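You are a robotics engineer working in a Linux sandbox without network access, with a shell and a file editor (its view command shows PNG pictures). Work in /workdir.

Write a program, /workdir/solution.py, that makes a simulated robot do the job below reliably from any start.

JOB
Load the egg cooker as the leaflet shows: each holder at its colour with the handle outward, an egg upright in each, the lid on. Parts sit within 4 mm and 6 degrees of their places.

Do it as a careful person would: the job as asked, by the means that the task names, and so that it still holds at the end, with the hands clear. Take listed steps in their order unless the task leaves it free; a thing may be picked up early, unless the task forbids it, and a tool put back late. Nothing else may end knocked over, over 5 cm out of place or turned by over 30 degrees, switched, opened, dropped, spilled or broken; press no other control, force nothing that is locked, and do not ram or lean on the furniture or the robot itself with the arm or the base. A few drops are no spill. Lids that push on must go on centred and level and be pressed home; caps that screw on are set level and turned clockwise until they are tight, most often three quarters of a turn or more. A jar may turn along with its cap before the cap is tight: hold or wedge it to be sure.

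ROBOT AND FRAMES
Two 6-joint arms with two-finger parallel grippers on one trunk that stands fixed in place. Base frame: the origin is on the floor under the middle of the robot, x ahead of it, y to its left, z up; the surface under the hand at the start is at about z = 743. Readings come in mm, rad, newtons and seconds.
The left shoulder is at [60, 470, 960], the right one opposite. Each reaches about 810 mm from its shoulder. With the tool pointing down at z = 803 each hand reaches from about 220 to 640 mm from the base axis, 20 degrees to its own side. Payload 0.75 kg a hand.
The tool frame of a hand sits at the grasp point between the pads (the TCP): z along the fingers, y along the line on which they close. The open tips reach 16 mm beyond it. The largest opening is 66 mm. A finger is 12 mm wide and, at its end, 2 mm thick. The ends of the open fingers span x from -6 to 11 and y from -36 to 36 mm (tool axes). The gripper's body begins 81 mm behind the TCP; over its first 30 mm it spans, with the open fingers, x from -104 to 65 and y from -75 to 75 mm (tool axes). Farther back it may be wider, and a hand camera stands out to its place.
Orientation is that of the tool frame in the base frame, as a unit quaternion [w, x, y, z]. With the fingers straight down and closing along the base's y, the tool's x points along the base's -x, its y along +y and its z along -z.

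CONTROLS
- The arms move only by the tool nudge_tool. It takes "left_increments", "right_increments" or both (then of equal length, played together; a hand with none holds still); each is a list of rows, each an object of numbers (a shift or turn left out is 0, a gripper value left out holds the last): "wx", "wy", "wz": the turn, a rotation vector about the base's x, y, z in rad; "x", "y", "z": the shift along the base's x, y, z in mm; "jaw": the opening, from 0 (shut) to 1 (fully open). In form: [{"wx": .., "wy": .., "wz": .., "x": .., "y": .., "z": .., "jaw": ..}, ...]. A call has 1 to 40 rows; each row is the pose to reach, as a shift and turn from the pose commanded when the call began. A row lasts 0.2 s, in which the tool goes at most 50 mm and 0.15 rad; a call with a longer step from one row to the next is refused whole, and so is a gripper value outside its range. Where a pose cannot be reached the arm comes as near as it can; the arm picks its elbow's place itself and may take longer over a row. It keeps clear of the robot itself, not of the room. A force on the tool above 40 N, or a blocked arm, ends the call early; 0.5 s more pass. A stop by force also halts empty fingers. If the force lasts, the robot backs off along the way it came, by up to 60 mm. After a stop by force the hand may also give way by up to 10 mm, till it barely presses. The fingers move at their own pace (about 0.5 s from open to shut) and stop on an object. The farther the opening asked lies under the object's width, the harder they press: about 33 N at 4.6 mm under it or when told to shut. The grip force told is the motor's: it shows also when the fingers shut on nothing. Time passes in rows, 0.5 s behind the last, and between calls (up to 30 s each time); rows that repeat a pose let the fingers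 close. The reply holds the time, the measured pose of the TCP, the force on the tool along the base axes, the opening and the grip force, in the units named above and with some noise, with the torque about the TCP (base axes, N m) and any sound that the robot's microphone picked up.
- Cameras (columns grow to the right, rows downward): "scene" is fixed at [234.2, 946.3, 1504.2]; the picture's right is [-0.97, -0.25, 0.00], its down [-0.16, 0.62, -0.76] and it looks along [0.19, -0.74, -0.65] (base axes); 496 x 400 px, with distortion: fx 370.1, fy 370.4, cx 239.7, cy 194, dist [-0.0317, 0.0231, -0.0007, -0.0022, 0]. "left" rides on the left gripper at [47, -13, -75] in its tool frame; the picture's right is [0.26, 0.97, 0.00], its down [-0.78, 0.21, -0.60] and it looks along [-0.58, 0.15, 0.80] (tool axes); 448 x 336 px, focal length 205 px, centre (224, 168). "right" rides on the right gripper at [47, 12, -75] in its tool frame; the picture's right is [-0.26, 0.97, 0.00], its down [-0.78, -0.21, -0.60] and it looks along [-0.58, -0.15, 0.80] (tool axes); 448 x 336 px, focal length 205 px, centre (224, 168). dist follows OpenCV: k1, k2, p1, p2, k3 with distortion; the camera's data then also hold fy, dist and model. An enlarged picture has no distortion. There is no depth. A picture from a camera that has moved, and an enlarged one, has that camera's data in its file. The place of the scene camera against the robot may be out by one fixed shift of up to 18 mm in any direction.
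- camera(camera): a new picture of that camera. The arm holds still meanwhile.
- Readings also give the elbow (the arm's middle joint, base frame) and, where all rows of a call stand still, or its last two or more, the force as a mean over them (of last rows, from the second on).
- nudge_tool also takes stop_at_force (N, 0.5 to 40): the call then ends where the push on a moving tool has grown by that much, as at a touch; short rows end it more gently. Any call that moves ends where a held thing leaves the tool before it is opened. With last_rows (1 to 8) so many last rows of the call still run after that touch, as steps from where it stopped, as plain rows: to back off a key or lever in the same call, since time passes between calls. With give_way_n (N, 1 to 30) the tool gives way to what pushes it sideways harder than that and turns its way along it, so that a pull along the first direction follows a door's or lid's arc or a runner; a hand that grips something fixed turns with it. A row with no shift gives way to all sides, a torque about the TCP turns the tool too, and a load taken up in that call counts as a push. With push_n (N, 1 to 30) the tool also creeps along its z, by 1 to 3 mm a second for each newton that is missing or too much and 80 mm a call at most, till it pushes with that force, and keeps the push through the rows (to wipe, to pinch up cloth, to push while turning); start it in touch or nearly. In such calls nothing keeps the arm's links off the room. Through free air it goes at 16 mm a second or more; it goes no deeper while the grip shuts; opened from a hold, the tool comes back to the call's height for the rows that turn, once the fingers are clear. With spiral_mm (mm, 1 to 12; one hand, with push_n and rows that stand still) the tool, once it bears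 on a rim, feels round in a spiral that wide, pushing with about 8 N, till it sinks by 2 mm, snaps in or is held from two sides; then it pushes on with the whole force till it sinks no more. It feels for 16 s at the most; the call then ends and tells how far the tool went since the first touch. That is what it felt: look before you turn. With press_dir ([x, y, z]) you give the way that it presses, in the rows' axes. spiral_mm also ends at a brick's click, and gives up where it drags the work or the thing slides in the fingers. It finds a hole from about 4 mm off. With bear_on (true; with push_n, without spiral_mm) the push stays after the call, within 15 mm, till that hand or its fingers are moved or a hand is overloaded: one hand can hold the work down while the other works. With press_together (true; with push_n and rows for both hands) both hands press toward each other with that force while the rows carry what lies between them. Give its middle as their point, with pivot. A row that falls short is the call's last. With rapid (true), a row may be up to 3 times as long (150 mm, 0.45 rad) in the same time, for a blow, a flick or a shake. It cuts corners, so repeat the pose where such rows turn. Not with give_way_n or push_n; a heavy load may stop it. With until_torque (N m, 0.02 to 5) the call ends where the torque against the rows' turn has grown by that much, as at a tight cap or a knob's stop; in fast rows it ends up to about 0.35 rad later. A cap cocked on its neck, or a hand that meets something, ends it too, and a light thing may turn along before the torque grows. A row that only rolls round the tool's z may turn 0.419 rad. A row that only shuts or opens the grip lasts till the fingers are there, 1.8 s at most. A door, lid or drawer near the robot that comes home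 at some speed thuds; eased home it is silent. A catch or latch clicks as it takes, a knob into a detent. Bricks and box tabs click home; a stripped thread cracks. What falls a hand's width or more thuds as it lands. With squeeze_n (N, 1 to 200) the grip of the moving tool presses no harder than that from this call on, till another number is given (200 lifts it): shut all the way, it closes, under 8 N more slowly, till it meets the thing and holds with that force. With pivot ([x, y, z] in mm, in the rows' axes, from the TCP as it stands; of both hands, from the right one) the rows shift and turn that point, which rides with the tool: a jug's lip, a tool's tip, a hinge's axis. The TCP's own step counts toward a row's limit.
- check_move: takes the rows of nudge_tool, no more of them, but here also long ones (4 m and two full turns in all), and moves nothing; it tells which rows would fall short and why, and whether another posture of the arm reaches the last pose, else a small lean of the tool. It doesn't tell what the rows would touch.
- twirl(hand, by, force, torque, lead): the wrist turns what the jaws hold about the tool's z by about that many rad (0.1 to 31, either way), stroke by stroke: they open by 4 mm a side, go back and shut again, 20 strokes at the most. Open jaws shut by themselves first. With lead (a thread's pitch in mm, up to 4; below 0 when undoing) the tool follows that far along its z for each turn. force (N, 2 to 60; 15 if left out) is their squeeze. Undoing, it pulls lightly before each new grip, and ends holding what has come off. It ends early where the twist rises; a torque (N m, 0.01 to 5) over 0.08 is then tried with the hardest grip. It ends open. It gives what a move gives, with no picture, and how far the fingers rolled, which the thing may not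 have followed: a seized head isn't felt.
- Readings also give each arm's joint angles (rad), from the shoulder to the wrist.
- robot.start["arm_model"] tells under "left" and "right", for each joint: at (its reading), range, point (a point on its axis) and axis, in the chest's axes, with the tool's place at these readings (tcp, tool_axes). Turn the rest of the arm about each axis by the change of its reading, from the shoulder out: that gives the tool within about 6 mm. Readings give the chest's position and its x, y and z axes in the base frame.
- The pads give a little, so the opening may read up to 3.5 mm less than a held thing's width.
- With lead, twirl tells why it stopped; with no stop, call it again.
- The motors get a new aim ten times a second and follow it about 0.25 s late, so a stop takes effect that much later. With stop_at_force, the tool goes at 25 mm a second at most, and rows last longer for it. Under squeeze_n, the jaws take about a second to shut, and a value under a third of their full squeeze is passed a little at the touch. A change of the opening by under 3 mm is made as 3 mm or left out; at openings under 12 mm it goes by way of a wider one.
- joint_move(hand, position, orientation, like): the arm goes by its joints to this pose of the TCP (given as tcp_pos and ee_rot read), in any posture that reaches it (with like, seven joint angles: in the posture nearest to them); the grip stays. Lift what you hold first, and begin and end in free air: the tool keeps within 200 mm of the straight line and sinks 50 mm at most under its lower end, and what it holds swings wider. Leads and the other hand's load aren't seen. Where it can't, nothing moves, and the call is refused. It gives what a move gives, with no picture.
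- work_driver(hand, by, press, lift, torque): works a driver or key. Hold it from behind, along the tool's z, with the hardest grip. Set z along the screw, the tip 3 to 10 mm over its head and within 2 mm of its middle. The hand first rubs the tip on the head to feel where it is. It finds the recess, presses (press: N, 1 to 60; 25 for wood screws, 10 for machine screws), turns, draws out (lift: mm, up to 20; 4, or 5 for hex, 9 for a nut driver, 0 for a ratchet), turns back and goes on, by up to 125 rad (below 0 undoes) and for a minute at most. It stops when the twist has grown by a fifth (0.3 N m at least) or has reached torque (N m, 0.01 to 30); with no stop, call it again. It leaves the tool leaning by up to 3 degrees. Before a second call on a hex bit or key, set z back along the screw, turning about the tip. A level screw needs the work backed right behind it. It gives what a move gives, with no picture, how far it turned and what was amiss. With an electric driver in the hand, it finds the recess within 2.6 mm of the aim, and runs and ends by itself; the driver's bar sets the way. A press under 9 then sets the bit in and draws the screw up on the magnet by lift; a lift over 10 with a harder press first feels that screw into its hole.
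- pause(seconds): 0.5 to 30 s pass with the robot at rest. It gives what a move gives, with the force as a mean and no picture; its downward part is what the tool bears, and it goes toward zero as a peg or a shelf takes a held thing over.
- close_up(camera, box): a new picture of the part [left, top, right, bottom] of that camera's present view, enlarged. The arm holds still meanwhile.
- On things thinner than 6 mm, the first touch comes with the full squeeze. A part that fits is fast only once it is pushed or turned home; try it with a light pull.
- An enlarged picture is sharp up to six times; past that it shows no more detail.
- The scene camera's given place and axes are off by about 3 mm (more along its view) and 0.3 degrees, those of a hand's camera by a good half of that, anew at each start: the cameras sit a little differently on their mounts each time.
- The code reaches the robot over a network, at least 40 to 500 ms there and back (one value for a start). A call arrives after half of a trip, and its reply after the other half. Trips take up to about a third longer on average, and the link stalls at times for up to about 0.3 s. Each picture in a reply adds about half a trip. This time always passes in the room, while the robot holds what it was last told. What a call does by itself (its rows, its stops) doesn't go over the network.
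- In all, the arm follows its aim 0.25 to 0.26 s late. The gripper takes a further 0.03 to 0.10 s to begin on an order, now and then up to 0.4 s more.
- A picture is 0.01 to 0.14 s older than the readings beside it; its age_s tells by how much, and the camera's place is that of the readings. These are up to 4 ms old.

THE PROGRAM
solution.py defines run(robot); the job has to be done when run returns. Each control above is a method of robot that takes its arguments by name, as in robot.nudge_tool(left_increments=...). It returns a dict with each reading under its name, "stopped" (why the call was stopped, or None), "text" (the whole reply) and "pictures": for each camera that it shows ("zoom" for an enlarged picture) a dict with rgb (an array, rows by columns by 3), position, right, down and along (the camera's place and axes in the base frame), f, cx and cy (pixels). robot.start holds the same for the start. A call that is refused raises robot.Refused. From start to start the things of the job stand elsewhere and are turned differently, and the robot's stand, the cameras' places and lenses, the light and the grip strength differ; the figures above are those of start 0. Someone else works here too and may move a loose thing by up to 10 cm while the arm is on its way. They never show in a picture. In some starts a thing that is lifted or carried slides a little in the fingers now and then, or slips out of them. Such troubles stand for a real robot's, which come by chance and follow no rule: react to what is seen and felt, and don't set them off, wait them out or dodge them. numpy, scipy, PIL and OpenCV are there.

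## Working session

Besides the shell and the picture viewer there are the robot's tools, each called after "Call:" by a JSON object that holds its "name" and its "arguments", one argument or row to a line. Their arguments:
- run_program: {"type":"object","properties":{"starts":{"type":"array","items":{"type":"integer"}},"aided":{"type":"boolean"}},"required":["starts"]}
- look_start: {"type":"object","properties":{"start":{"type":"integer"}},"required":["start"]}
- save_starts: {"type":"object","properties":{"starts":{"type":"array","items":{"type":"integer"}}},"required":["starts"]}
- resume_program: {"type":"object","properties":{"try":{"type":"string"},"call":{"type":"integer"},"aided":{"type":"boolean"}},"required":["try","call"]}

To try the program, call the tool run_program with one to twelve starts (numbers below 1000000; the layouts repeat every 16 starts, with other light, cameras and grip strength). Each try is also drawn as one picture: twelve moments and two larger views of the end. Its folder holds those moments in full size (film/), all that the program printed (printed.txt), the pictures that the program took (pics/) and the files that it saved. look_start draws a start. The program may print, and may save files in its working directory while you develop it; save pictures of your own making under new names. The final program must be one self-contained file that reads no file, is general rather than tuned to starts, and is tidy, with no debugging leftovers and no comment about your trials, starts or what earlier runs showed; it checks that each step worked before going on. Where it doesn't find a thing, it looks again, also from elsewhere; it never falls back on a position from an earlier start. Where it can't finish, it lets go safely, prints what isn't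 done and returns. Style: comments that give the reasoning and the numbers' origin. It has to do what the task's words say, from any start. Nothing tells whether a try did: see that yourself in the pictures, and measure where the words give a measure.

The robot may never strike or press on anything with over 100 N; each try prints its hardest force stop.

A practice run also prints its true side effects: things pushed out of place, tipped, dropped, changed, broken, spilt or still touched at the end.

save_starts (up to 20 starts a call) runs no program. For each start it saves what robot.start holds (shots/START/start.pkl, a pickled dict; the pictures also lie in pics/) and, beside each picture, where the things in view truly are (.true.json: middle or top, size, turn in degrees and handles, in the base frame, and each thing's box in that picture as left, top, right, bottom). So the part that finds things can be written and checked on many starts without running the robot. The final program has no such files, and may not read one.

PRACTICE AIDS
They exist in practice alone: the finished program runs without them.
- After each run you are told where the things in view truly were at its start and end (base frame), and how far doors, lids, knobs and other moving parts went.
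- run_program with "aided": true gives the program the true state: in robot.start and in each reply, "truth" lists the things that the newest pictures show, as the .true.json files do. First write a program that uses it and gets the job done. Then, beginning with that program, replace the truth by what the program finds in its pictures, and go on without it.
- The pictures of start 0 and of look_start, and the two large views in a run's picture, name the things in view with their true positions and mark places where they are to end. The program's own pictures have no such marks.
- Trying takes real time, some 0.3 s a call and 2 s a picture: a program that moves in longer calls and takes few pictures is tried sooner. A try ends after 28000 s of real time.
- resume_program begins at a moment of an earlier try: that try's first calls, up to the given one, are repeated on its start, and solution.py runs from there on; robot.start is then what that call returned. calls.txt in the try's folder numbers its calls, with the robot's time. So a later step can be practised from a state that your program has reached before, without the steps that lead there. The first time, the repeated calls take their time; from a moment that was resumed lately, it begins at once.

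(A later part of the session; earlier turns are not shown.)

```bash
cd /workdir && for s in 50002 300031; do echo == $s; grep -v "fit#" runs/057_start$s/log.txt | awk '/bring the egg/{print} /plan egg.*goal/{print; g=1} g&&/put costs/{c=$0} g&&/down 0|press|before release/{print} /\] left /{ if(g) {print c; print}; g=0} /review the egg/{print}' | cut -c1-170; done
```

```text
== 50002
[2219] bring the egg for the black mark 6.0 False
[2290] plan egg take [0.1 0.1] leave [19.8  inf] -> left 25.5 goal lean/roll [-47.7  -6. ] w 40.64 tips [-3.7  0.3 32.8] 6
[2370] before release est [634.7  23.7 829.1] tilt 0.2 truth [([638.0, 22.0, 830.0], 3, -69.0)]
[2345] put costs 16.336418520673107
[2378] left True [-0.2  0.1 -5.4 -0.8 -1.6 -0. ] est [636.5  23.6 824.8] tilt 1.7 truth [([638.0, 23.0, 824.0], 3, -69.0)]
[2378] bring the egg for the white mark 0.0 False
[2457] plan egg take [0.1 0.1] leave [8.5 inf] -> left 11.4 goal lean/roll [30.  0.] w 41.4875 tips [ 2.1  0.  32.4] 1
[2558] down 0 [ 0.1  0.4  3.1  0.1 -0.1 -0. ] [-5.3, 4.0, 4.9]
[2559] press 2.5 [ 0.5  1.2  2.9  0.4 -0.3 -0. ] [-0.3, 1.1, 8.6]
[2559] before release est [639.6  92.9 827.5] tilt 0.4 truth [([642.0, 92.0, 826.0], 1, -66.0)]
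[2523] put costs 20.555225446452262
[2566] left True [-0.   0.   0.1  0.6  2.3 -0. ] est [636.8  94.1 824.7] tilt 2.4 truth [([639.0, 93.0, 824.0], 1, -66.0)]
[2566] bring the egg for the blue mark 0.0 False
[2646] plan egg take [0.1 0.1] leave [10.5  inf] -> left 14.4 goal lean/roll [29.8 -6. ] w 41.5775 tips [ 2.1  0.4 32.4] 6
[2720] down 0 [ 0.8  1.   2.6  0.5 -0.6  0. ] [1.6, -1.6, 1.5]
[2722] press 2.5 [-0.2  0.   0.5  0.  -0.2  0. ] [-7.4, 6.4, 2.6]
[2722] before release est [640.  163.2 825.2] tilt 0.2 truth [([641.0, 161.0, 824.0], 5, 7.0)]
[2707] put costs 16.079737853268856
[2729] left True [-0.1  0.2 -0.1 -1.1  0.4  0. ] est [639.9 162.6 824.6] tilt 1.1 truth [([641.0, 161.0, 824.0], 4, 7.0)]
[2729] bring the egg for the green mark 3.0 False
[2813] plan egg take [0.1 0.1] leave [16.5  inf] -> left 22.0 goal lean/roll [-30.  -3.] w 41.51 tips [-2.1  0.2 32.4] 6
[2891] before release est [559.3  26.1 829.9] tilt 0.4 truth [([562.0, 25.0, 829.0], 2, -34.0)]
[2867] put costs 13.856136668112459
[2899] left False [-0. -0. -3.  0. -0. -0.] est [558.7  26.4 824.7] tilt 0.1 truth [([560.0, 26.0, 824.0], 9, -28.0)]
[2904] bring the egg for the yellow mark 0.0 False
[2986] plan egg take [0.  0.1] leave [4.5 inf] -> left 7.1 goal lean/roll [-18.   0.] w 42.55 tips [-0.9  0.  30.4] 1
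[3047] down 0 [-0.3 -1.7  3.3 -0.2  0.2  0. ] [2.2, -1.4, 1.3]
[3048] press 2.5 [-0.6  0.1  0.4  0.  -0.   0. ] [-0.2, 0.4, 5.0]
[3048] before release est [559.9  95.2 824.9] tilt 0.1 truth [([563.0, 94.0, 824.0], 6, 50.0)]
[3033] put costs 1.5748114379590057
[3056] left True [ 0.5 -0.3  0.9  0.7 -0.2  0. ] est [560.6  95.9 825.5] tilt 0.7 truth [([563.0, 94.0, 824.0], 6, 50.0)]
[3056] bring the egg for the red mark 0.0 False
[3137] plan egg take [0.  0.1] leave [15.2  inf] -> left 19.7 goal lean/roll [-11.9   6. ] w 41.5775 tips [-0.9 -0.4 32.9] 6
[3208] down 0 [ 0.3  0.2  1.2 -0.   0.  -0. ] [2.6, -0.8, 4.8]
[3209] press 2.5 [ 0.1  0.5  0.5  0.2 -0.1 -0. ] [-9.3, 6.4, 2.6]
[3209] before release est [562.3 165.9 825.1] tilt 0.2 truth [([566.0, 165.0, 824.0], 1, 91.0)]
[3196] put costs 11.451629256556576
[3216] left True [ 0.2 -0.6  0.5  1.4 -0.9  0. ] est [564.2 165.8 825. ] tilt 1.6 truth [([565.0, 164.0, 824.0], 1, 91.0)]
[3244] review the egg for the black mark 0.4 [-0.1  0.1  1.6 -1.6 -1.5 -0. ]
[3244] review the egg for the white mark 0.41 [-0.2 -0.   1.6  1.1  1.1 -0. ]
[3244] review the egg for the blue mark 0.42 [-0.1 -0.3  1.1  2.3  1.  -0. ]
[3244] review the egg for the green mark 0.59 [ 0.6  0.6  0.7  1.1  3.4 -0. ]
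[3244] review the egg for the yellow mark 0.37 [ 0.   0.5  1.4  0.3  2.2 -0. ]
[3244] review the egg for the red mark 0.44 [ 0.   0.4  1.3  1.7 -2.   0. ]
== 300031
[1480] bring the egg for the black mark 6.0 False
[1480] plan egg take [inf  0.] leave [38.7 21.9] -> right 29.1 goal lean/roll [-28.4 -18. ] w 42.2975 tips [-2.1  1.1 32.3] 6
[1587] before release est [619.9 -34.2 835.6] tilt 0.5 truth [([615.0, -32.0, 834.0], 1, -68.0)]
[1542] put costs 12.748439349312706
[1596] left True [ 0.1  0.4 -5.5 -0.4  0.2  0. ] est [620.5 -36.  826.8] tilt 0.5 truth [([617.0, -34.0, 826.0], 4, -69.0)]
[1596] bring the egg for the white mark 0.0 False
[1663] plan egg take [0.1 0. ] leave [12.2  inf] -> left 15.4 goal lean/roll [29.3 12. ] w 42.91 tips [ 1.5 -0.5 30. ] 1
[1742] down 0 [ 0.3  0.5  2.6 -0.  -0.2  0. ] [-5.5, 5.4, 0.0]
[1744] press 2.5 [ 0.2  1.6  1.2  0.2 -0.1 -0. ] [-1.6, 1.0, 3.7]
[1744] before release est [621.9  33.5 827.7] tilt 0.2 truth [([618.0, 36.0, 825.0], 1, -15.0)]
[1725] put costs 8.94110567357331
[1753] left True [ 0.3  0.4  0.4  0.6  2.4 -0. ] est [622.3  33.  826.9] tilt 2.5 truth [([618.0, 36.0, 826.0], 3, -14.0)]
[1753] bring the egg for the blue mark 0.0 False
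[1831] plan egg take [0.1 0. ] leave [14.6  inf] -> left 17.0 goal lean/roll [-17.1  18. ] w 43.81 tips [-0.5 -0.4 27.4] 1
[1920] down 0 [ 2.5  0.5  3.9  0.3 -0.3  0. ] [9.8, -8.3, 1.5]
[1922] press 2.5 [ 2.8  1.4  2.8  0.6 -0.4  0. ] [-3.6, 0.8, 3.0]
[1922] before release est [622.9 100.8 829.4] tilt 0.6 truth [([618.0, 103.0, 827.0], 0, -21.0)]
[1884] put costs 19.168625618531543
[1931] left True [ 0.3  0.4  1.   0.9  0.3 -0. ] est [622.6 101.7 827.5] tilt 0.9 truth [([618.0, 104.0, 826.0], 0, -22.0)]
[1931] bring the egg for the green mark 6.0 False
[1931] plan egg take [inf 0.1] leave [ inf 18.7] -> right 22.8 goal lean/roll [-30.   0.] w 40.55 tips [-2.5  0.  33.8] 6
[2016] before release est [543.8 -35.2 835.4] tilt 0.5 truth [([539.0, -33.0, 833.0], 1, -97.0)]
[1984] put costs 19.353585030728397
[2025] left False [ 0. -0. -6.  0.  0.  0.] est [542.3 -35.4 826.5] tilt 0.0 truth [([537.0, -34.0, 826.0], 4, -97.0)]
[2030] bring the egg for the yellow mark 0.0 False
[2117] plan egg take [0.1 0. ] leave [8.8 inf] -> left 14.7 goal lean/roll [-24.  -3.] w 40.5725 tips [-2.   0.2 34.1] 6
[2228] down 0 [ 0.2 -2.6  4.  -0.3  0.1  0. ] [1.1, 0.3, 5.2]
[2230] press 2.5 [ 0.1 -2.7  4.3 -0.5  0.1 -0. ] [-2.5, 2.1, 6.7]
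[2230] before release est [546.5  34.5 830.7] tilt 0.4 truth [([542.0, 36.0, 829.0], 6, -23.0)]
[2191] put costs 4.285867201005088
[2239] left False [-0. -0. -0.  0. -0.  0.] est [544.4  34.6 826.4] tilt 0.1 truth [([541.0, 37.0, 826.0], 6, -22.0)]
[2244] bring the egg for the red mark 0.0 False
[2336] plan egg take [0.1 0.1] leave [13.5  inf] -> left 19.6 goal lean/roll [-24.   3.] w 39.410000000000004 tips [-2.3 -0.3 35.5] 6
[2423] down 0 [ 0.2 -1.8  2.3 -0.3  0.1  0. ] [0.8, 0.6, 3.2]
[2424] press 2.5 [-0.  -1.9  1.7 -0.3  0.1  0. ] [-1.2, 3.9, 4.9]
[2424] before release est [546.  105.  828.1] tilt 0.2 truth [([541.0, 107.0, 826.0], 0, 7.0)]
[2405] put costs 15.334924932200822
[2433] left True [-0.2 -0.4  0.7  0.8 -2.   0. ] est [545.6 104.3 827.1] tilt 2.2 truth [([541.0, 106.0, 826.0], 1, 7.0)]
[2458] review the egg for the black mark 0.57 [ 0.2 -0.   1.5  3.3  0.9 -0. ]
[2458] review the egg for the white mark 0.58 [ 0.2  0.1  1.5  2.6  2.2 -0.1]
[2458] review the egg for the blue mark 0.4 [ 0.2  0.4  1.5  1.5  0.5 -0. ]
[2458] review the egg for the green mark 0.35 [-0.4  0.7  0.9 -0.6 -2.  -0. ]
[2458] review the egg for the yellow mark 0.13 [-0.1  0.2  0.5 -0.1 -0.6 -0. ]
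[2458] review the egg for the red mark 0.4 [-0.2 -0.5  0.9  1.1 -2.1  0. ]
```

```bash
cd /workdir && awk '/^\[2646\] plan egg/,/^\[2729\] left/' runs/057_start50002/log.txt | cut -c1-190; awk '/^\[2986\] plan egg/,/^\[3056\] left/' runs/057_start50002/log.txt | cut -c1-190;  awk '/^\[2117\] plan egg/,/^\[2244\] bring/' runs/057_start300031/log.txt | cut -c1-190; awk '/^\[2867\] in hand/,/^\[2904\] bring/' runs/057_start50002/log.txt | cut -c1-190
```

```text
[2646] plan egg take [0.1 0.1] leave [10.5  inf] -> left 14.4 goal lean/roll [29.8 -6. ] w 41.5775 tips [ 2.1  0.4 32.4] 6
   fit#385 left egg: q=1.00 hits=64 step=[-0.1  0.6  2.3] [ 0.2  0.1 -0. ] s=1
   fit#386 left egg: q=1.00 hits=64 step=[-0.2  0.8  2.5] [ 0.8  0.1 -0.1] s=4
   fit#387 left egg: q=1.00 hits=64 step=[0.1 1.3 1.6] [ 0.2 -0.   0.1] s=7
[2684] bend 157 at grasp [-1.   0.4 -0.4  0.  -0.  -0.3]
[2687] closed 40.7 [ 0.  -0.8 -1.4  0.2  0.3 -0.1] est [304.6   1.3 777.4] tilt 0.9 truth [([308.0, -1.0, 777.0], 2, -91.0)]
   fit#388 left egg: q=0.96 hits=43 step=[-0.2  0.   1.5] [0.3 0.2 0.1] s=1
[2692] in hand True 40.7 [-0.1 -0.4 -0.5  0.6  0.3 -0.1] 
[2692] put costs 8.502065519251586
   fit#389 left egg: q=0.91 hits=42 step=[-0.5  0.2  1.2] [ 0.1  0.3 -0.1] s=2
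   fit#390 scene egg: q=1.00 hits=39 step=[ 3.9 -1.4 -3.9] [1.1 0.4 0. ] s=3
[2707] in hand True 40.7 [-0.7  0.2 -0.7  1.8  1.  -0.2] est [623.1 169.6 954.9] tilt 1.5 truth [([625.0, 168.0, 954.0], 3, 8.0)]
[2707] put costs 16.079737853268856
   fit#391 left egg: q=0.93 hits=43 step=[-0.  -0.1  0.8] [0.1 0.1 0.1] s=1
   fit#392 scene egg: q=0.57 hits=20 step=[ 3.8 -1.4 -2.7] [ 0.2 -0.2  0. ] s=1
   fit#393 scene egg: q=0.57 hits=20 step=[0.5 0.6 0. ] [ 0.2 -0.  -0. ] s=0
[2712] in hand True 40.7 [-0.6  0.4 -0.4  2.1  0.9 -0. ] est [638.7 163.9 840.2] tilt 0.7 truth [([640.0, 162.0, 840.0], 4, 8.0)]
[2716] hover [ 0.3  0.8 12.3  0.5 -0.1  0. ]
[2719] hover [-0.9 -0.1  3.3  0.1  0.1 -0. ]
[2720] down 0 [ 0.8  1.   2.6  0.5 -0.6  0. ] [1.6, -1.6, 1.5]
[2722] press 2.5 [-0.2  0.   0.5  0.  -0.2  0. ] [-7.4, 6.4, 2.6]
[2722] before release est [640.  163.2 825.2] tilt 0.2 truth [([641.0, 161.0, 824.0], 5, 7.0)]
   fit#394 left egg: q=0.94 hits=60 step=[-0.3 -0.1 -0.4] [-1.1  0.4  0. ] s=0
[2729] left True [-0.1  0.2 -0.1 -1.1  0.4  0. ] est [639.9 162.6 824.6] tilt 1.1 truth [([641.0, 161.0, 824.0], 4, 7.0)]
[2986] plan egg take [0.  0.1] leave [4.5 inf] -> left 7.1 goal lean/roll [-18.   0.] w 42.55 tips [-0.9  0.  30.4] 1
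   fit#437 left egg: q=0.98 hits=63 step=[2.2 0.5 2.5] [ 0.5 -0.4 -0. ] s=4
   fit#438 left egg: q=1.00 hits=64 step=[0.3 0.9 1.5] [ 0.4  0.3 -0. ] s=2
   fit#439 left egg: q=0.95 hits=61 step=[0.5 0.6 0.2] [ 0.3 -0.   0.2] s=2
[3021] bend 163 at grasp [ 0.4 -0.3  0.1 -0.1  0.2 -0.1]
[3024] closed 41.4 [ 2.7 -0.1  0.1 -0.1  0.9 -0.2] est [289.9  60.8 777.4] tilt 1.3 truth [([292.0, 59.0, 777.0], 3, -7.0)]
   fit#440 left egg: q=0.89 hits=40 step=[-0.1 -0.2  0.4] [-0.3  0.6  0.2] s=0
[3029] in hand True 41.4 [-2.5 -2.4  1.2 -0.9  1.3 -0.1] 
[3029] put costs 1.5613510476011367
   fit#441 left egg: q=0.86 hits=38 step=[0.1 0.4 0.2] [ 0.1 -0.  -0.1] s=1
   fit#442 scene egg: q=0.98 hits=41 step=[ 0.7 -0.  -0.8] [ 0.3 -0.2 -0. ] s=2
[3033] in hand True 41.4 [-2.2 -1.9  1.1 -0.4  1.  -0.2] est [549.3 113.  952.6] tilt 0.8 truth [([551.0, 111.0, 952.0], 2, 50.0)]
[3033] put costs 1.5748114379590057
   fit#443 left egg: q=0.83 hits=10 step=[-0.2 -0.1  0.6] [-0.1 -0.  -0.1] s=1
   fit#444 left egg: q=0.92 hits=11 step=[-1.6 -1.6  1.1] [-2.3  2.3 -0. ] s=0
   fit#445 scene egg: q=0.86 hits=24 step=[1.3 1.5 0.4] [ 2.6 -2.5  0. ] s=0
[3039] in hand True 41.4 [-0.8 -0.4  1.5  2.2 -1.5 -0.2] est [559.2  95.3 840.4] tilt 3.9 truth [([561.0, 94.0, 840.0], 3, 50.0)]
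[3042] hover [ 0.1  0.6 10.6  0.1 -0.2 -0. ]
[3046] hover [ 0.6 -0.8  3.   0.  -0.  -0. ]
[3047] down 0 [-0.3 -1.7  3.3 -0.2  0.2  0. ] [2.2, -1.4, 1.3]
[3048] press 2.5 [-0.6  0.1  0.4  0.  -0.   0. ] [-0.2, 0.4, 5.0]
[3048] before release est [559.9  95.2 824.9] tilt 0.1 truth [([563.0, 94.0, 824.0], 6, 50.0)]
   fit#446 left egg: q=0.95 hits=20 step=[0.6 0.4 2. ] [ 0.7 -0.2  0. ] s=3
[3056] left True [ 0.5 -0.3  0.9  0.7 -0.2  0. ] est [560.6  95.9 825.5] tilt 0.7 truth [([563.0, 94.0, 824.0], 6, 50.0)]
[2117] plan egg take [0.1 0. ] leave [8.8 inf] -> left 14.7 goal lean/roll [-24.  -3.] w 40.5725 tips [-2.   0.2 34.1] 6
   fit#274 left egg: q=1.00 hits=46 step=[0.5 0.1 0.8] [ 0.3 -0.  -0.1] s=1
   fit#275 left egg: q=0.98 hits=63 step=[0.2 0.6 1.2] [0.1 0.  0.1] s=2
   fit#276 left egg: q=0.83 hits=53 step=[-0.1  0.2 -0.4] [-0.2 -0.   0. ] s=1
   fit#277 left egg: q=0.92 hits=59 step=[-0.1  0.5 -0.3] [-0.1 -0.1  0.6] s=0
[2177] bend 136 at grasp [-0.  -1.1 -0.6  0.1  0.   0.2]
[2181] closed 40.2 [ 1.2  0.4 -0.7 -0.1  0.4  0.2] est [274.4 -45.5 779.5] tilt 0.2 truth [([270.0, -44.0, 778.0], 1, -82.0)]
   fit#278 left egg: q=0.93 hits=43 step=[ 0.3 -0.5  0.6] [-0.3 -0.4  0. ] s=0
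[2186] in hand True 40.2 [ 0.7 -2.2  0.4 -0.7 -0.3  0.2] 
[2186] put costs 2.8564074994939688
   fit#279 left egg: q=0.89 hits=41 step=[-0.1  0.1 -0.2] [0.3 0.1 0. ] s=0
   fit#280 scene egg: q=0.95 hits=42 step=[-2.2  0.5  1.4] [ 0.4  0.1 -0.1] s=0
[2191] in hand True 40.2 [ 0.6 -1.8  0.3  0.  -0.1  0.2] est [538.1  51.5 956.3] tilt 0.9 truth [([534.0, 54.0, 955.0], 0, -22.0)]
[2191] put costs 4.285867201005088
   fit#281 left egg: q=0.00 hits=0 step=[ 0.  0. -0.] [ 0. -0.  0.] s=0
   fit#282 left egg: q=0.00 hits=0 step=[ 0.  0. -0.] [ 0. -0.  0.] s=0
   fit#283 scene egg: q=0.95 hits=21 step=[-2.3  3.   1.3] [ 6.1  1.5 -0.4] s=1
[2197] in hand True 40.2 [-0.1  1.   0.6  6.1  1.5 -0.1] est [545.1  34.5 838.6] tilt 6.6 truth [([541.0, 37.0, 837.0], 1, -23.0)]
[2209] hover [ 0.4 -0.1 13.2  0.1 -0.2  0. ]
[2227] hover [ 0.3 -1.3  5.1 -0.3 -0.3 -0. ]
[2228] down 0 [ 0.2 -2.6  4.  -0.3  0.1  0. ] [1.1, 0.3, 5.2]
[2230] press 2.5 [ 0.1 -2.7  4.3 -0.5  0.1 -0. ] [-2.5, 2.1, 6.7]
[2230] before release est [546.5  34.5 830.7] tilt 0.4 truth [([542.0, 36.0, 829.0], 6, -23.0)]
   fit#284 left egg: q=0.90 hits=19 step=[0.2 0.5 2. ] [0.3 0.2 0. ] s=3
   fit#285 left egg: q=0.90 hits=19 step=[-0.4  0.7  3.4] [-2.6  1.   0. ] s=1
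[2239] left False [-0. -0. -0.  0. -0.  0.] est [544.4  34.6 826.4] tilt 0.1 truth [([541.0, 37.0, 826.0], 6, -22.0)]
   fit#286 left egg: q=0.86 hits=55 step=[0.4 0.1 1.4] [-0.  -0.5 -0. ] s=1
[2244] bring the egg for the red mark 0.0 False
[2867] in hand True 40.3 [-1.   0.6 -1.5  1.3  1.7 -0.3] est [554.8  38.8 952.2] tilt 1.8 truth [([557.0, 37.0, 951.0], 2, -34.0)]
[2867] put costs 13.856136668112459
   fit#414 left egg: q=0.00 hits=0 step=[ 0.  0. -0.] [-0. -0.  0.] s=0
   fit#415 left egg: q=0.00 hits=0 step=[ 0.  0. -0.] [-0. -0.  0.] s=0
   fit#416 scene egg: q=0.88 hits=15 step=[-0.3  0.7  0. ] [ 2.   1.1 -0. ] s=0
   fit#417 scene egg: q=0.88 hits=15 step=[-0.1  0.8 -0.1] [ 2.  1. -0.] s=0
[2873] in hand False 40.3 [-1.   0.5 -1.5  1.3  1.7 -0.3] est [558.4  26.3 841.7] tilt 0.6 truth [([561.0, 25.0, 840.0], 2, -34.0)]
[2877] hover [ 0.1 -0.  11.6 -0.  -0.2  0. ]
[2878] hover [-0.6  0.2  4.3 -0.  -0.1  0. ]
[2891] hover [ 0.6 -1.3  2.2 -0.3 -0.1 -0. ]
[2891] before release est [559.3  26.1 829.9] tilt 0.4 truth [([562.0, 25.0, 829.0], 2, -34.0)]
   fit#418 left egg: q=0.53 hits=10 step=[-0.1  0.2  0.4] [0.6 2.2 0.4] s=2
   fit#419 left egg: q=0.70 hits=14 step=[3.3 0.8 2.9] [-2.1 -1.9  0.1] s=1
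[2899] left False [-0. -0. -3.  0. -0. -0.] est [558.7  26.4 824.7] tilt 0.1 truth [([560.0, 26.0, 824.0], 9, -28.0)]
   fit#420 left egg: q=0.92 hits=47 step=[ 0.5  0.3 -1.6] [-0.2  0.9  0.1] s=3
[2904] bring the egg for the yellow mark 0.0 False
```

```bash
cd /workdir && sed -n 60,262p parts/4_belief.py; cat parts/3_vision.py
```

```text
        self.fade(0, np.zeros(6))

    def loosen(self, deviation, axes=None):
        """Add doubt, along and about its own axes or those of another pose in the base frame."""
        axes = np.eye(4) if axes is None else inv(self.pose) @ axes
        turn, lever = axes[:3, :3], np.cross(axes[:3, 3], axes[:3, :3].T).T
        factor = np.block([[turn, lever], [0 * turn, turn]]) * deviation
        self.belief.covariance[np.ix_(self.slot, self.slot)] += factor @ factor.T

    def fade(self, kept, deviation):
        """Forget the error's estimate but for the share `kept`."""
        self.belief.errors[self.slot] *= kept
        self.belief.covariance[self.slot] *= kept
        self.belief.covariance[:, self.slot] *= kept
        self.loosen(np.sqrt(1 - kept ** 2) * deviation)


class Thing(Frame):
    def __init__(self, shape, parent, pose):
        super().__init__(parent.belief, parent, inv(parent.pose) @ pose, np.zeros(6))
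        self.shape = shape
        self.votes = Counter()  # a holder's colour as the pictures have shown it
        self.tries = 0          # how often the robot has set about moving it

    @property
    def colour(self):
        return max(self.votes, key=self.votes.get, default=None)

    @property
    def in_cooker(self):
        return is_of_cooker(self.parent)

    @property
    def middle(self):
        return moved(self.pose, self.shape.corners).mean(0)

    def surroundings(self, margin):
        """The corners of a box round the thing."""
        corners = moved(self.pose, self.shape.corners)
        return corners + margin * np.sign(corners - self.middle)

    def __str__(self):
        return f"{self.colour} holder" if self.colour else NAMES[self.shape]


def is_of_cooker(frame):
    """Whether the frame is the cooker, or a thing that it carries."""
    return isinstance(frame, Thing) and (frame.shape is COOKER or frame.in_cooker)


# The work area's x and y from and to, and spots for searching it.  It runs from the robot's plate
# to a little beyond the arms' reach, and over the table's length to both sides of the cooker.
WORK_AREA = np.array([190, -790, 950, 790])
SPOTS = lattice(np.arange(230, 860, 40), np.arange(-680, 681, 40), [0])
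FIT_NOISE = doubt(0.2, 0.3, 0.15, 0.1)  # what the models' own errors leave open in one picture
# How far a thing may slide, in the tool's axes: mainly along the pads and round the closing line.
SLIDE = np.array([3, 0.2, 3, 1.5 * DEG, 6 * DEG, 1 * DEG])
# Shares of samples that lie on an edge.  A true fit has 0.6 even in a poor picture, but a wide
# search finds as much in clutter.  Beyond a clean fit there is no need to search on.
GOOD_FIT, SURE_FIT, CLEAN_FIT = 0.55, 0.7, 0.88


def around(spot, half_width):
    return np.r_[spot[:2] - half_width, spot[:2] + half_width]


def handle_colour(view, pose, blockers):
    handle = KNOB + lattice((-3, 3), (-2, 2), (-6, 0, 6))
    ring = circle(0, 0, RING, 23, 12)[:, :3]
    colours = (view.colour(moved(pose, points), blockers) for points in (handle, ring))
    return colour_name(*colours, 0.42)      # its upright faces get half the light of a level one


class World:
    """The things found so far, and the means to find and follow them in pictures."""

    def __init__(self):
        self.belief = Belief()
        # The table's height is given only roughly; the pictures make it exact.
        self.table = Frame(self.belief, None, shift(z=743), doubt(0, 10, 0, 0))
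        self.things = []
        self.vacated = {}   # shape: the place from which such a thing has last gone
        self.unseen = np.ones(len(SPOTS))   # the chance that a missing thing there was overlooked

    def all(self, shape):
        return [thing for thing in self.things if thing.shape is shape]

    @property
    def height(self):
        return self.table.pose[2, 3]

    @property
    def centre(self):
        """The y at which the work area has its middle: the cooker's, once that is found."""
        return next((cooker.pose[1, 3] for cooker in self.all(COOKER)), 0.0)

    @property
    def area(self):
        return WORK_AREA + (0, self.centre) * 2

    @property
    def spots(self):
        return SPOTS + (0, self.centre, self.height)

    def forget(self, thing):
        debug_say("forget", thing, thing.pose[:3, 3])  # DEBUG
        self.things.remove(thing)
        self.vacated[thing.shape] = np.r_[thing.middle[:2], self.height]
        self.unseen[:] = 1

    def is_new_colour(self, name, but=None):
        return name and name not in [thing.colour for thing in self.things if thing is not but]

    def blockers(self, view, but=None):
        back = inv(view.camera.pose)
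        return [(thing.shape, back @ thing.pose) for thing in self.things if thing is not but]

    def share_in_view(self, view, thing):
        pose = inv(view.camera.pose) @ thing.pose
        return (len(view.visible(thing.shape, pose, self.blockers(view, thing)))
                / len(thing.shape.seen_from(inv(pose)[:3, 3])))

    def match(self, view, thing, seek=True):
        """Fit the thing to a picture.  Returns the fit's merit (0 if the thing is not there, 1 for
        a clean fit just where expected), its number of hits, the pose, and the arguments for
        correcting the belief."""
        shape = thing.shape
        expected, slopes = self.belief.predict(view.camera, thing)
        spread = slopes @ self.belief.covariance @ slopes.T + np.diag(FIT_NOISE ** 2)
        # Distance comes from apparent size, which blur and bevels falsify by about 0.15 mm a side.
        sight = inv(expected)[:3, 3] * 0.15 / shape.radius
        spread[:3, :3] += np.outer(sight, sight)
        blockers, fits = self.blockers(view, thing), []
        restarts = view.seek(shape, expected, spread, blockers) if seek else ()
        for start in itertools.chain([expected], restarts):
            pose, information, quality, hits = view.fit(shape, start, expected, spread, blockers)
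            step = untwist(inv(expected) @ pose)
            surprise = step @ inv(spread) @ step    # 6 is usual for six numbers
            merit = quality ** 2 * np.exp(-surprise / 25)
            fits.append((merit, hits, quality, surprise, pose, step, information))
            if len(fits) > 1 and quality > CLEAN_FIT:
                break
        best = max(fits, key=lambda fit: fit[0] * fit[1] ** 0.5)    # by merit, and by hits a little
        merit, hits, quality, surprise, pose, step, information = best
        debug_fit(view, thing, pose, blockers, quality, hits, step, surprise)  # DEBUG
        needed = SURE_FIT if len(fits) > 4 and shape is COOKER else GOOD_FIT
        good = quality >= needed and hits >= 20 and surprise < 40
        return good * merit, hits, pose, (slopes, spread, step, information)

    def observe(self, view, thing, nudged=False, seek=True):
        """Correct all estimates by a picture of the thing; False if it is not where expected.

        With `nudged` it may have been pushed or have slid a little, if that fits better by more
        than chance explains for so many samples.
        """
        merit, _, pose, correction = self.match(view, thing, seek)
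        if nudged and merit < 0.7:
            before = self.belief.covariance.copy()
            if thing.parent is self.table and tilt_of(thing.pose) < 5 * DEG:
                thing.loosen(doubt(6, 0, 0, 6))
            elif thing.parent is self.table or thing.in_cooker:
                thing.loosen(doubt(4, 4, 5, 5), shift(*thing.middle))
            elif thing.parent is view.camera.parent:
                thing.loosen(SLIDE, thing.parent.pose @ shift(*TIP))
            else:   # the hand's camera tells how it is held, so the hand is off across this view
                thing.parent.loosen(doubt(5, 0, 0, 0), view.camera.pose)
            loose = self.match(view, thing)
            if merit < loose[0] * (1 - 2.3 / np.sqrt(loose[1] + 1)):
                merit, _, pose, correction = loose
            else:
                self.belief.covariance = before
        if merit:
            self.belief.correct(*correction)
        if merit and thing.shape is HOLDER and not thing.tries:     # later the hand shades it
            name = handle_colour(view, pose, self.blockers(view, thing))
            if self.is_new_colour(name, thing):
                thing.votes[name] += view.focal / pose[2, 3]
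        return merit > 0

    def candidates(self, view, shape, rest, area):
        """Places and turns on the table at which the picture resembles the shape, best first."""
        back, skin = inv(view.camera.pose), moved(rest, shape.skin)
        radius = norm(skin[:, :2], axis=1).max()
        period = shape.period if rest is shape.rests[0] else 2 * np.pi
        step = 4 if radius < 60 else 6
        yaws = np.arange(0, period or 1e-3, 1.5 * step / radius)
        if shape in (LEAFLET, COOKER):      # their print faces the robot, more or less
            yaws = yaws[np.sin(yaws) < (-0.6 if shape is LEAFLET else 0)]
        side = 24 * step    # within a patch this wide the shape shows the same edges
        offsets = lattice(*[np.arange(0, side, step) - side / 2] * 2, [0])
        found = []
        for x, y in lattice(np.arange(area[0], area[2], side), np.arange(area[1], area[3], side)):
            middle = np.array([x + side / 2, y + side / 2, self.height])
            places = middle + offsets
            usable = view.is_free(moved(back, places + (0, 0, min(skin[:, 2].max(), 30))))
            for thing in self.things:
                if {thing.shape, shape} != {EGG, BOARD}:
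                    local = moved(inv(thing.pose), places + (0, 0, 10))
                    usable &= ((local < thing.shape.low) | (local > thing.shape.high)).any(1)
            if not usable.any():
                continue
            places, slides = places[usable], np.float32(offsets[usable] @ back[:3, :3].T)
            for yaw in yaws:
# -------------------------------------------------------------------------------------- vision

def camera_pose(picture):
    pose = shift(*picture["position"])
    axes = np.c_[picture["right"], picture["down"], picture["along"]]
    pose[:3, :3] = Rotation.from_matrix(axes).as_matrix()
    return pose


def sample(image, pixels, method=cv2.INTER_LINEAR, border=cv2.BORDER_CONSTANT):
    """The image's values at a table of pixel positions."""
    if not np.size(pixels):
        return np.zeros(np.shape(pixels)[:2] + image.shape[2:])
    return cv2.remap(image, np.asarray(pixels, np.float32), None, method, borderMode=border)


class View:
    """An undistorted picture.  Poses given to it are those of a shape in the camera's frame.

    `blockers` are pairs of a shape and its pose that may hide the shape looked for.
    """

    def __init__(self, rgb, focal, centre, camera):
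        self.image = cv2.GaussianBlur(np.asarray(rgb, np.float32), (0, 0), 0.7)
        self.focal, self.camera = focal, camera
        self.centre = np.float32(centre) - 0.5   # OpenCV counts from a pixel's middle
        self.free = np.zeros(rgb.shape[:2], np.uint8)
        self.free[3:-3, 3:-3] = 1
        self.fields = {}

    def pixels(self, points):
        return points[..., :2] * (self.focal / np.maximum(points[..., 2:], 1)) + self.centre

    def cover(self, points, margin):
        """Leave out of all fits what the convex hull of these points covers."""
        hull = cv2.convexHull(np.clip(self.pixels(points), -2e4, 2e4).astype(np.int32))
        cv2.fillConvexPoly(self.free, hull, 0)
        cv2.polylines(self.free, [hull], True, 0, 2 * int(margin) + 1)

    def is_free(self, points):
        return sample(self.free, self.pixels(points)[None], cv2.INTER_NEAREST)[0] > 0

    def visible(self, shape, pose, blockers, in_picture=True):
        edges = shape.seen_from(inv(pose)[:3, 3])
        if in_picture:
            edges = edges[self.is_free(moved(pose, edges[:, :3]))]
        return edges[~self.blocked(moved(pose, edges[:, :3]), blockers)]

    @staticmethod
    def blocked(points, blockers):
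        hidden = np.zeros(len(points), bool)
        for shape, pose in blockers:
            passing = norm(np.cross(unit(points), moved(pose, shape.corners).mean(0)), axis=1)
            if (passing < norm(shape.high - shape.low) / 2).any():
                back = inv(pose)
                hidden |= shape.hides(moved(back, points), back[:3, 3], 0.5)
        return hidden

    def normals(self, pose, edges):
        """Each sample's pixel, its normal in the picture and the sign of its brighter side."""
        places = self.pixels(moved(pose, edges[:, :3]))
        along, bright = (self.pixels(moved(pose, edges[:, :3] + 0.1 * edges[:, k:k + 3])) - places
                         for k in (3, 6))
        normals = unit(along)[:, ::-1] * (-1, 1)
        return places, normals, np.sign((bright * normals).sum(1))

    def field(self, blur):
        """Edge directions as (cos, sin) of the doubled angle, spread over `blur` pixels.

        Returns the field and the factor by which it is smaller than the picture.
        """
        level = max(0, round(2 * np.log2(blur)))
        if not self.fields:
            smooth = cv2.GaussianBlur(self.image, (0, 0), 0.8)
            dx, dy = (cv2.Sobel(smooth, -1, *order, scale=1 / 8) for order in ((1, 0), (0, 1)))
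            doubled = np.dstack([(dx * dx - dy * dy).sum(2), 2 * (dx * dy).sum(2)])
            # Edges count alike whatever their contrast, once it is well over the grain.
            self.fields["sharp"] = doubled * (self.free / (norm(doubled, axis=2) + 12))[..., None]
        if level not in self.fields:
            blur = 2 ** (level / 2)
            scale = min(1, 1.5 / blur)
            small = cv2.resize(self.fields["sharp"], None, fx=scale, fy=scale,
                               interpolation=cv2.INTER_AREA)
            gain = 1 + blur / 2     # makes up for how much the blur weakens a thin line
            self.fields[level] = gain * cv2.GaussianBlur(small, (0, 0), blur * scale), scale
        return self.fields[level]

    def agreement(self, pose, edges, points, blur):
        """How well the picture's edges agree with each set of `points`: `edges` moved a little."""
        field, scale = self.field(blur)
        normal_x, normal_y = self.normals(pose, edges)[1].T
        wanted = np.c_[normal_x ** 2 - normal_y ** 2, 2 * normal_x * normal_y].astype(np.float32)
        lens = np.diag([self.focal * scale, self.focal * scale, 1, 0])[:3]
        lens[:2, 2] = (self.centre + 0.5) * scale - 0.5
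        found = sample(field, cv2.perspectiveTransform(points, lens))
        return found.reshape(len(points), -1) @ wanted.ravel() / len(edges)

    def seek(self, shape, pose, spread, blockers):
        """Promising poses among many drawn round `pose` with the covariance `spread`.

        The wider that leaves the search, the more are given; none if the pose is certain.
        """
        edges = self.visible(shape, pose, blockers, in_picture=False)
        edges = edges[::1 + len(edges) // 150]
        if len(edges) < 10:
            return
        steps = np.random.default_rng(0).normal(size=(3000, 6)) @ np.linalg.cholesky(spread).T
        steps[0] = 0
        pixels = self.pixels(moved(pose @ twist(steps[:100]), edges[:, :3]))
        scatter = np.median(norm(pixels - pixels[0], axis=2))
        unlikely = 0.004 * (steps @ inv(spread) * steps).sum(1)

        def ranked(middle, scale):
            poses = middle @ twist(scale * steps)
            blur = max(1, scale * scatter / 6)
            scores = self.agreement(middle, edges, moved(poses, edges[:, :3]), blur)
            return poses[np.argsort(scale ** 2 * unlikely - scores)]

        if scatter > 1.5:   # pixels; the fit finds its way from nearer than that by itself
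            for best in ranked(pose, 1.3)[:int(np.clip(scatter / 4, 1, 8))]:
                for scale in (0.5, 0.2, 0.08):  # ever closer round the best one so far
                    if scale * scatter > 2:
                        best = ranked(best, scale)[0]
                yield best

    def nearest_edges(self, pose, edges, reach):
        """Search along each sample's normal: the edge's pixel, the normal, and if there is one."""
        places, normals, signs = self.normals(pose, edges)
        offsets = np.arange(-reach - 3, reach + 3.01, 0.5)
        track = places[:, None] + offsets[:, None] * normals[:, None]
        sideways = (normals[:, ::-1] * (-1, 1))[:, None]
        left, middle, right = (sample(self.image, track + k * sideways, cv2.INTER_CUBIC,
                                      cv2.BORDER_REPLICATE) for k in (-1.5, 0, 1.5))
        profile = (left + middle + right) / 3
        slope = profile[:, 2:] - profile[:, :-2]
        strength = np.where(signs[:, None] == 0, np.sqrt((slope ** 2).mean(2)),
                            slope.mean(2) * signs[:, None])
        before, here, after = strength[:, 4:-6], strength[:, 5:-5], strength[:, 6:-4]
        askew = np.sqrt(((right - left)[:, 6:-6] ** 2).mean(2)) / 3
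        # The share of the slope that is left 2.5 pixels away tells shading from an outline.
        soft = ((slope[:, :-10] + slope[:, 10:]) * slope[:, 5:-5]).mean(2) / (2 * here ** 2 + 1e-6)
        sharp = np.abs(here) * np.clip(1 - soft / 0.6, 0, 1) ** 2
        # A peak of over 2 grey levels a pixel that runs within about 30 degrees of the edge.
        peak = (here > before) & (here >= after) & (here > 2) & (askew < 0.6 * here) & (sharp > 0)
        merit = peak * sharp ** 0.5 * np.exp(-(offsets[6:-6] / reach) ** 2)
        best = np.arange(len(edges)), merit.argmax(1)
        bend = np.minimum(before[best] - 2 * here[best] + after[best], -1e-6)
        offset = offsets[6:-6][best[1]] + np.clip(0.25 * (before[best] - after[best]) / bend, -1, 1)
        return places + offset[:, None] * normals, normals, peak[best]

    def fit(self, shape, start, expected, spread, blockers):
        """Move the shape from `start` onto the picture's edges, given where it is expected.

        Returns the pose, the information matrix that the edges add, the share of the visible
        samples that lie on an edge, and their number.
        """
        pose, prior = start, inv(spread)
        per_mm = self.focal / max(moved(start, shape.corners)[:, 2].mean(), 60)
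        tolerance = max(1.1, 0.6 * per_mm)   # the models are good to about 0.6 mm
        for reach in np.ceil(np.array([6, 3.5, 2, 2]) * tolerance):     # narrower as it settles
            edges = self.visible(shape, pose, blockers)
            if len(edges) < 10:
                return pose, np.zeros((6, 6)), 0.0, 0
            targets, normals, found = self.nearest_edges(pose, edges, reach)
            for width in reach * np.array([0.5, 0.4, 0.3, 0.25]):
                points = moved(pose, edges[:, :3])
                misses = ((targets - self.pixels(points)) * normals).sum(1)
                depth = points[:, 2:]
                pull = np.c_[normals, -(normals * points[:, :2] / depth).sum(1)]
                pull = (pull * self.focal / depth) @ pose[:3, :3]   # pixels per mm of the shape
                slopes = np.c_[pull, np.cross(edges[:, :3], pull)]
                # Robust weights; neighbouring samples err alike, so each counts for a third.
                weights = found / (1 + (misses / width) ** 2) ** 2 / (3 * (tolerance / 2) ** 2)
                information = slopes.T @ (slopes * weights[:, None])
                gradient = slopes.T @ (weights * misses) - prior @ untwist(inv(expected) @ pose)
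                pose = pose @ twist(np.linalg.solve(information + prior, gradient))
        hits = int((found & (np.abs(misses) < tolerance)).sum())
        return pose, information, hits / len(edges), hits

    def shows(self, points, world):
        """Which of these points of the base frame can be seen."""
        points = moved(inv(self.camera.pose), points)
        return self.is_free(points) & ~self.blocked(points, world.blockers(self))

    def colours(self, points):
        return sample(self.image, self.pixels(points)[None])[0]

    def colour(self, points, blockers=()):
        """The median colour at those of the points that can be seen, or None."""
        seen = self.is_free(points) & ~self.blocked(points, blockers)
        return np.median(self.colours(points[seen]), 0) if seen.mean() > 0.3 else None


def is_shell(colours):
    """Whether each colour is an egg's brown, under any cast: not metal, paint or a dark hole."""
    red, green, blue = colours.T
    return (red > 45) & (green > 0.45 * red) & (blue > 0.2 * red) & (blue < 0.83 * red)


def colour_name(colour, metal, grey):
    """Name a handle's or a mark's colour.  Bare metal beside it tells the light's cast and
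    strength; `grey` is the brightness against that metal that parts black from white."""
    if colour is None or metal is None:
        return None
    relative = (colour + 5) / (metal + 5)   # the offset keeps grain from tinting black
    hue, saturation, value = cv2.cvtColor(np.float32([[relative]]), cv2.COLOR_RGB2HSV)[0, 0]
    if saturation < 0.24:
        return "white" if value > grey else "black"
    hues = {"red": 0, "yellow": 52, "green": 125, "blue": 215}
    return min(hues, key=lambda name: abs(wrapped(hue - hues[name], 360)))
```

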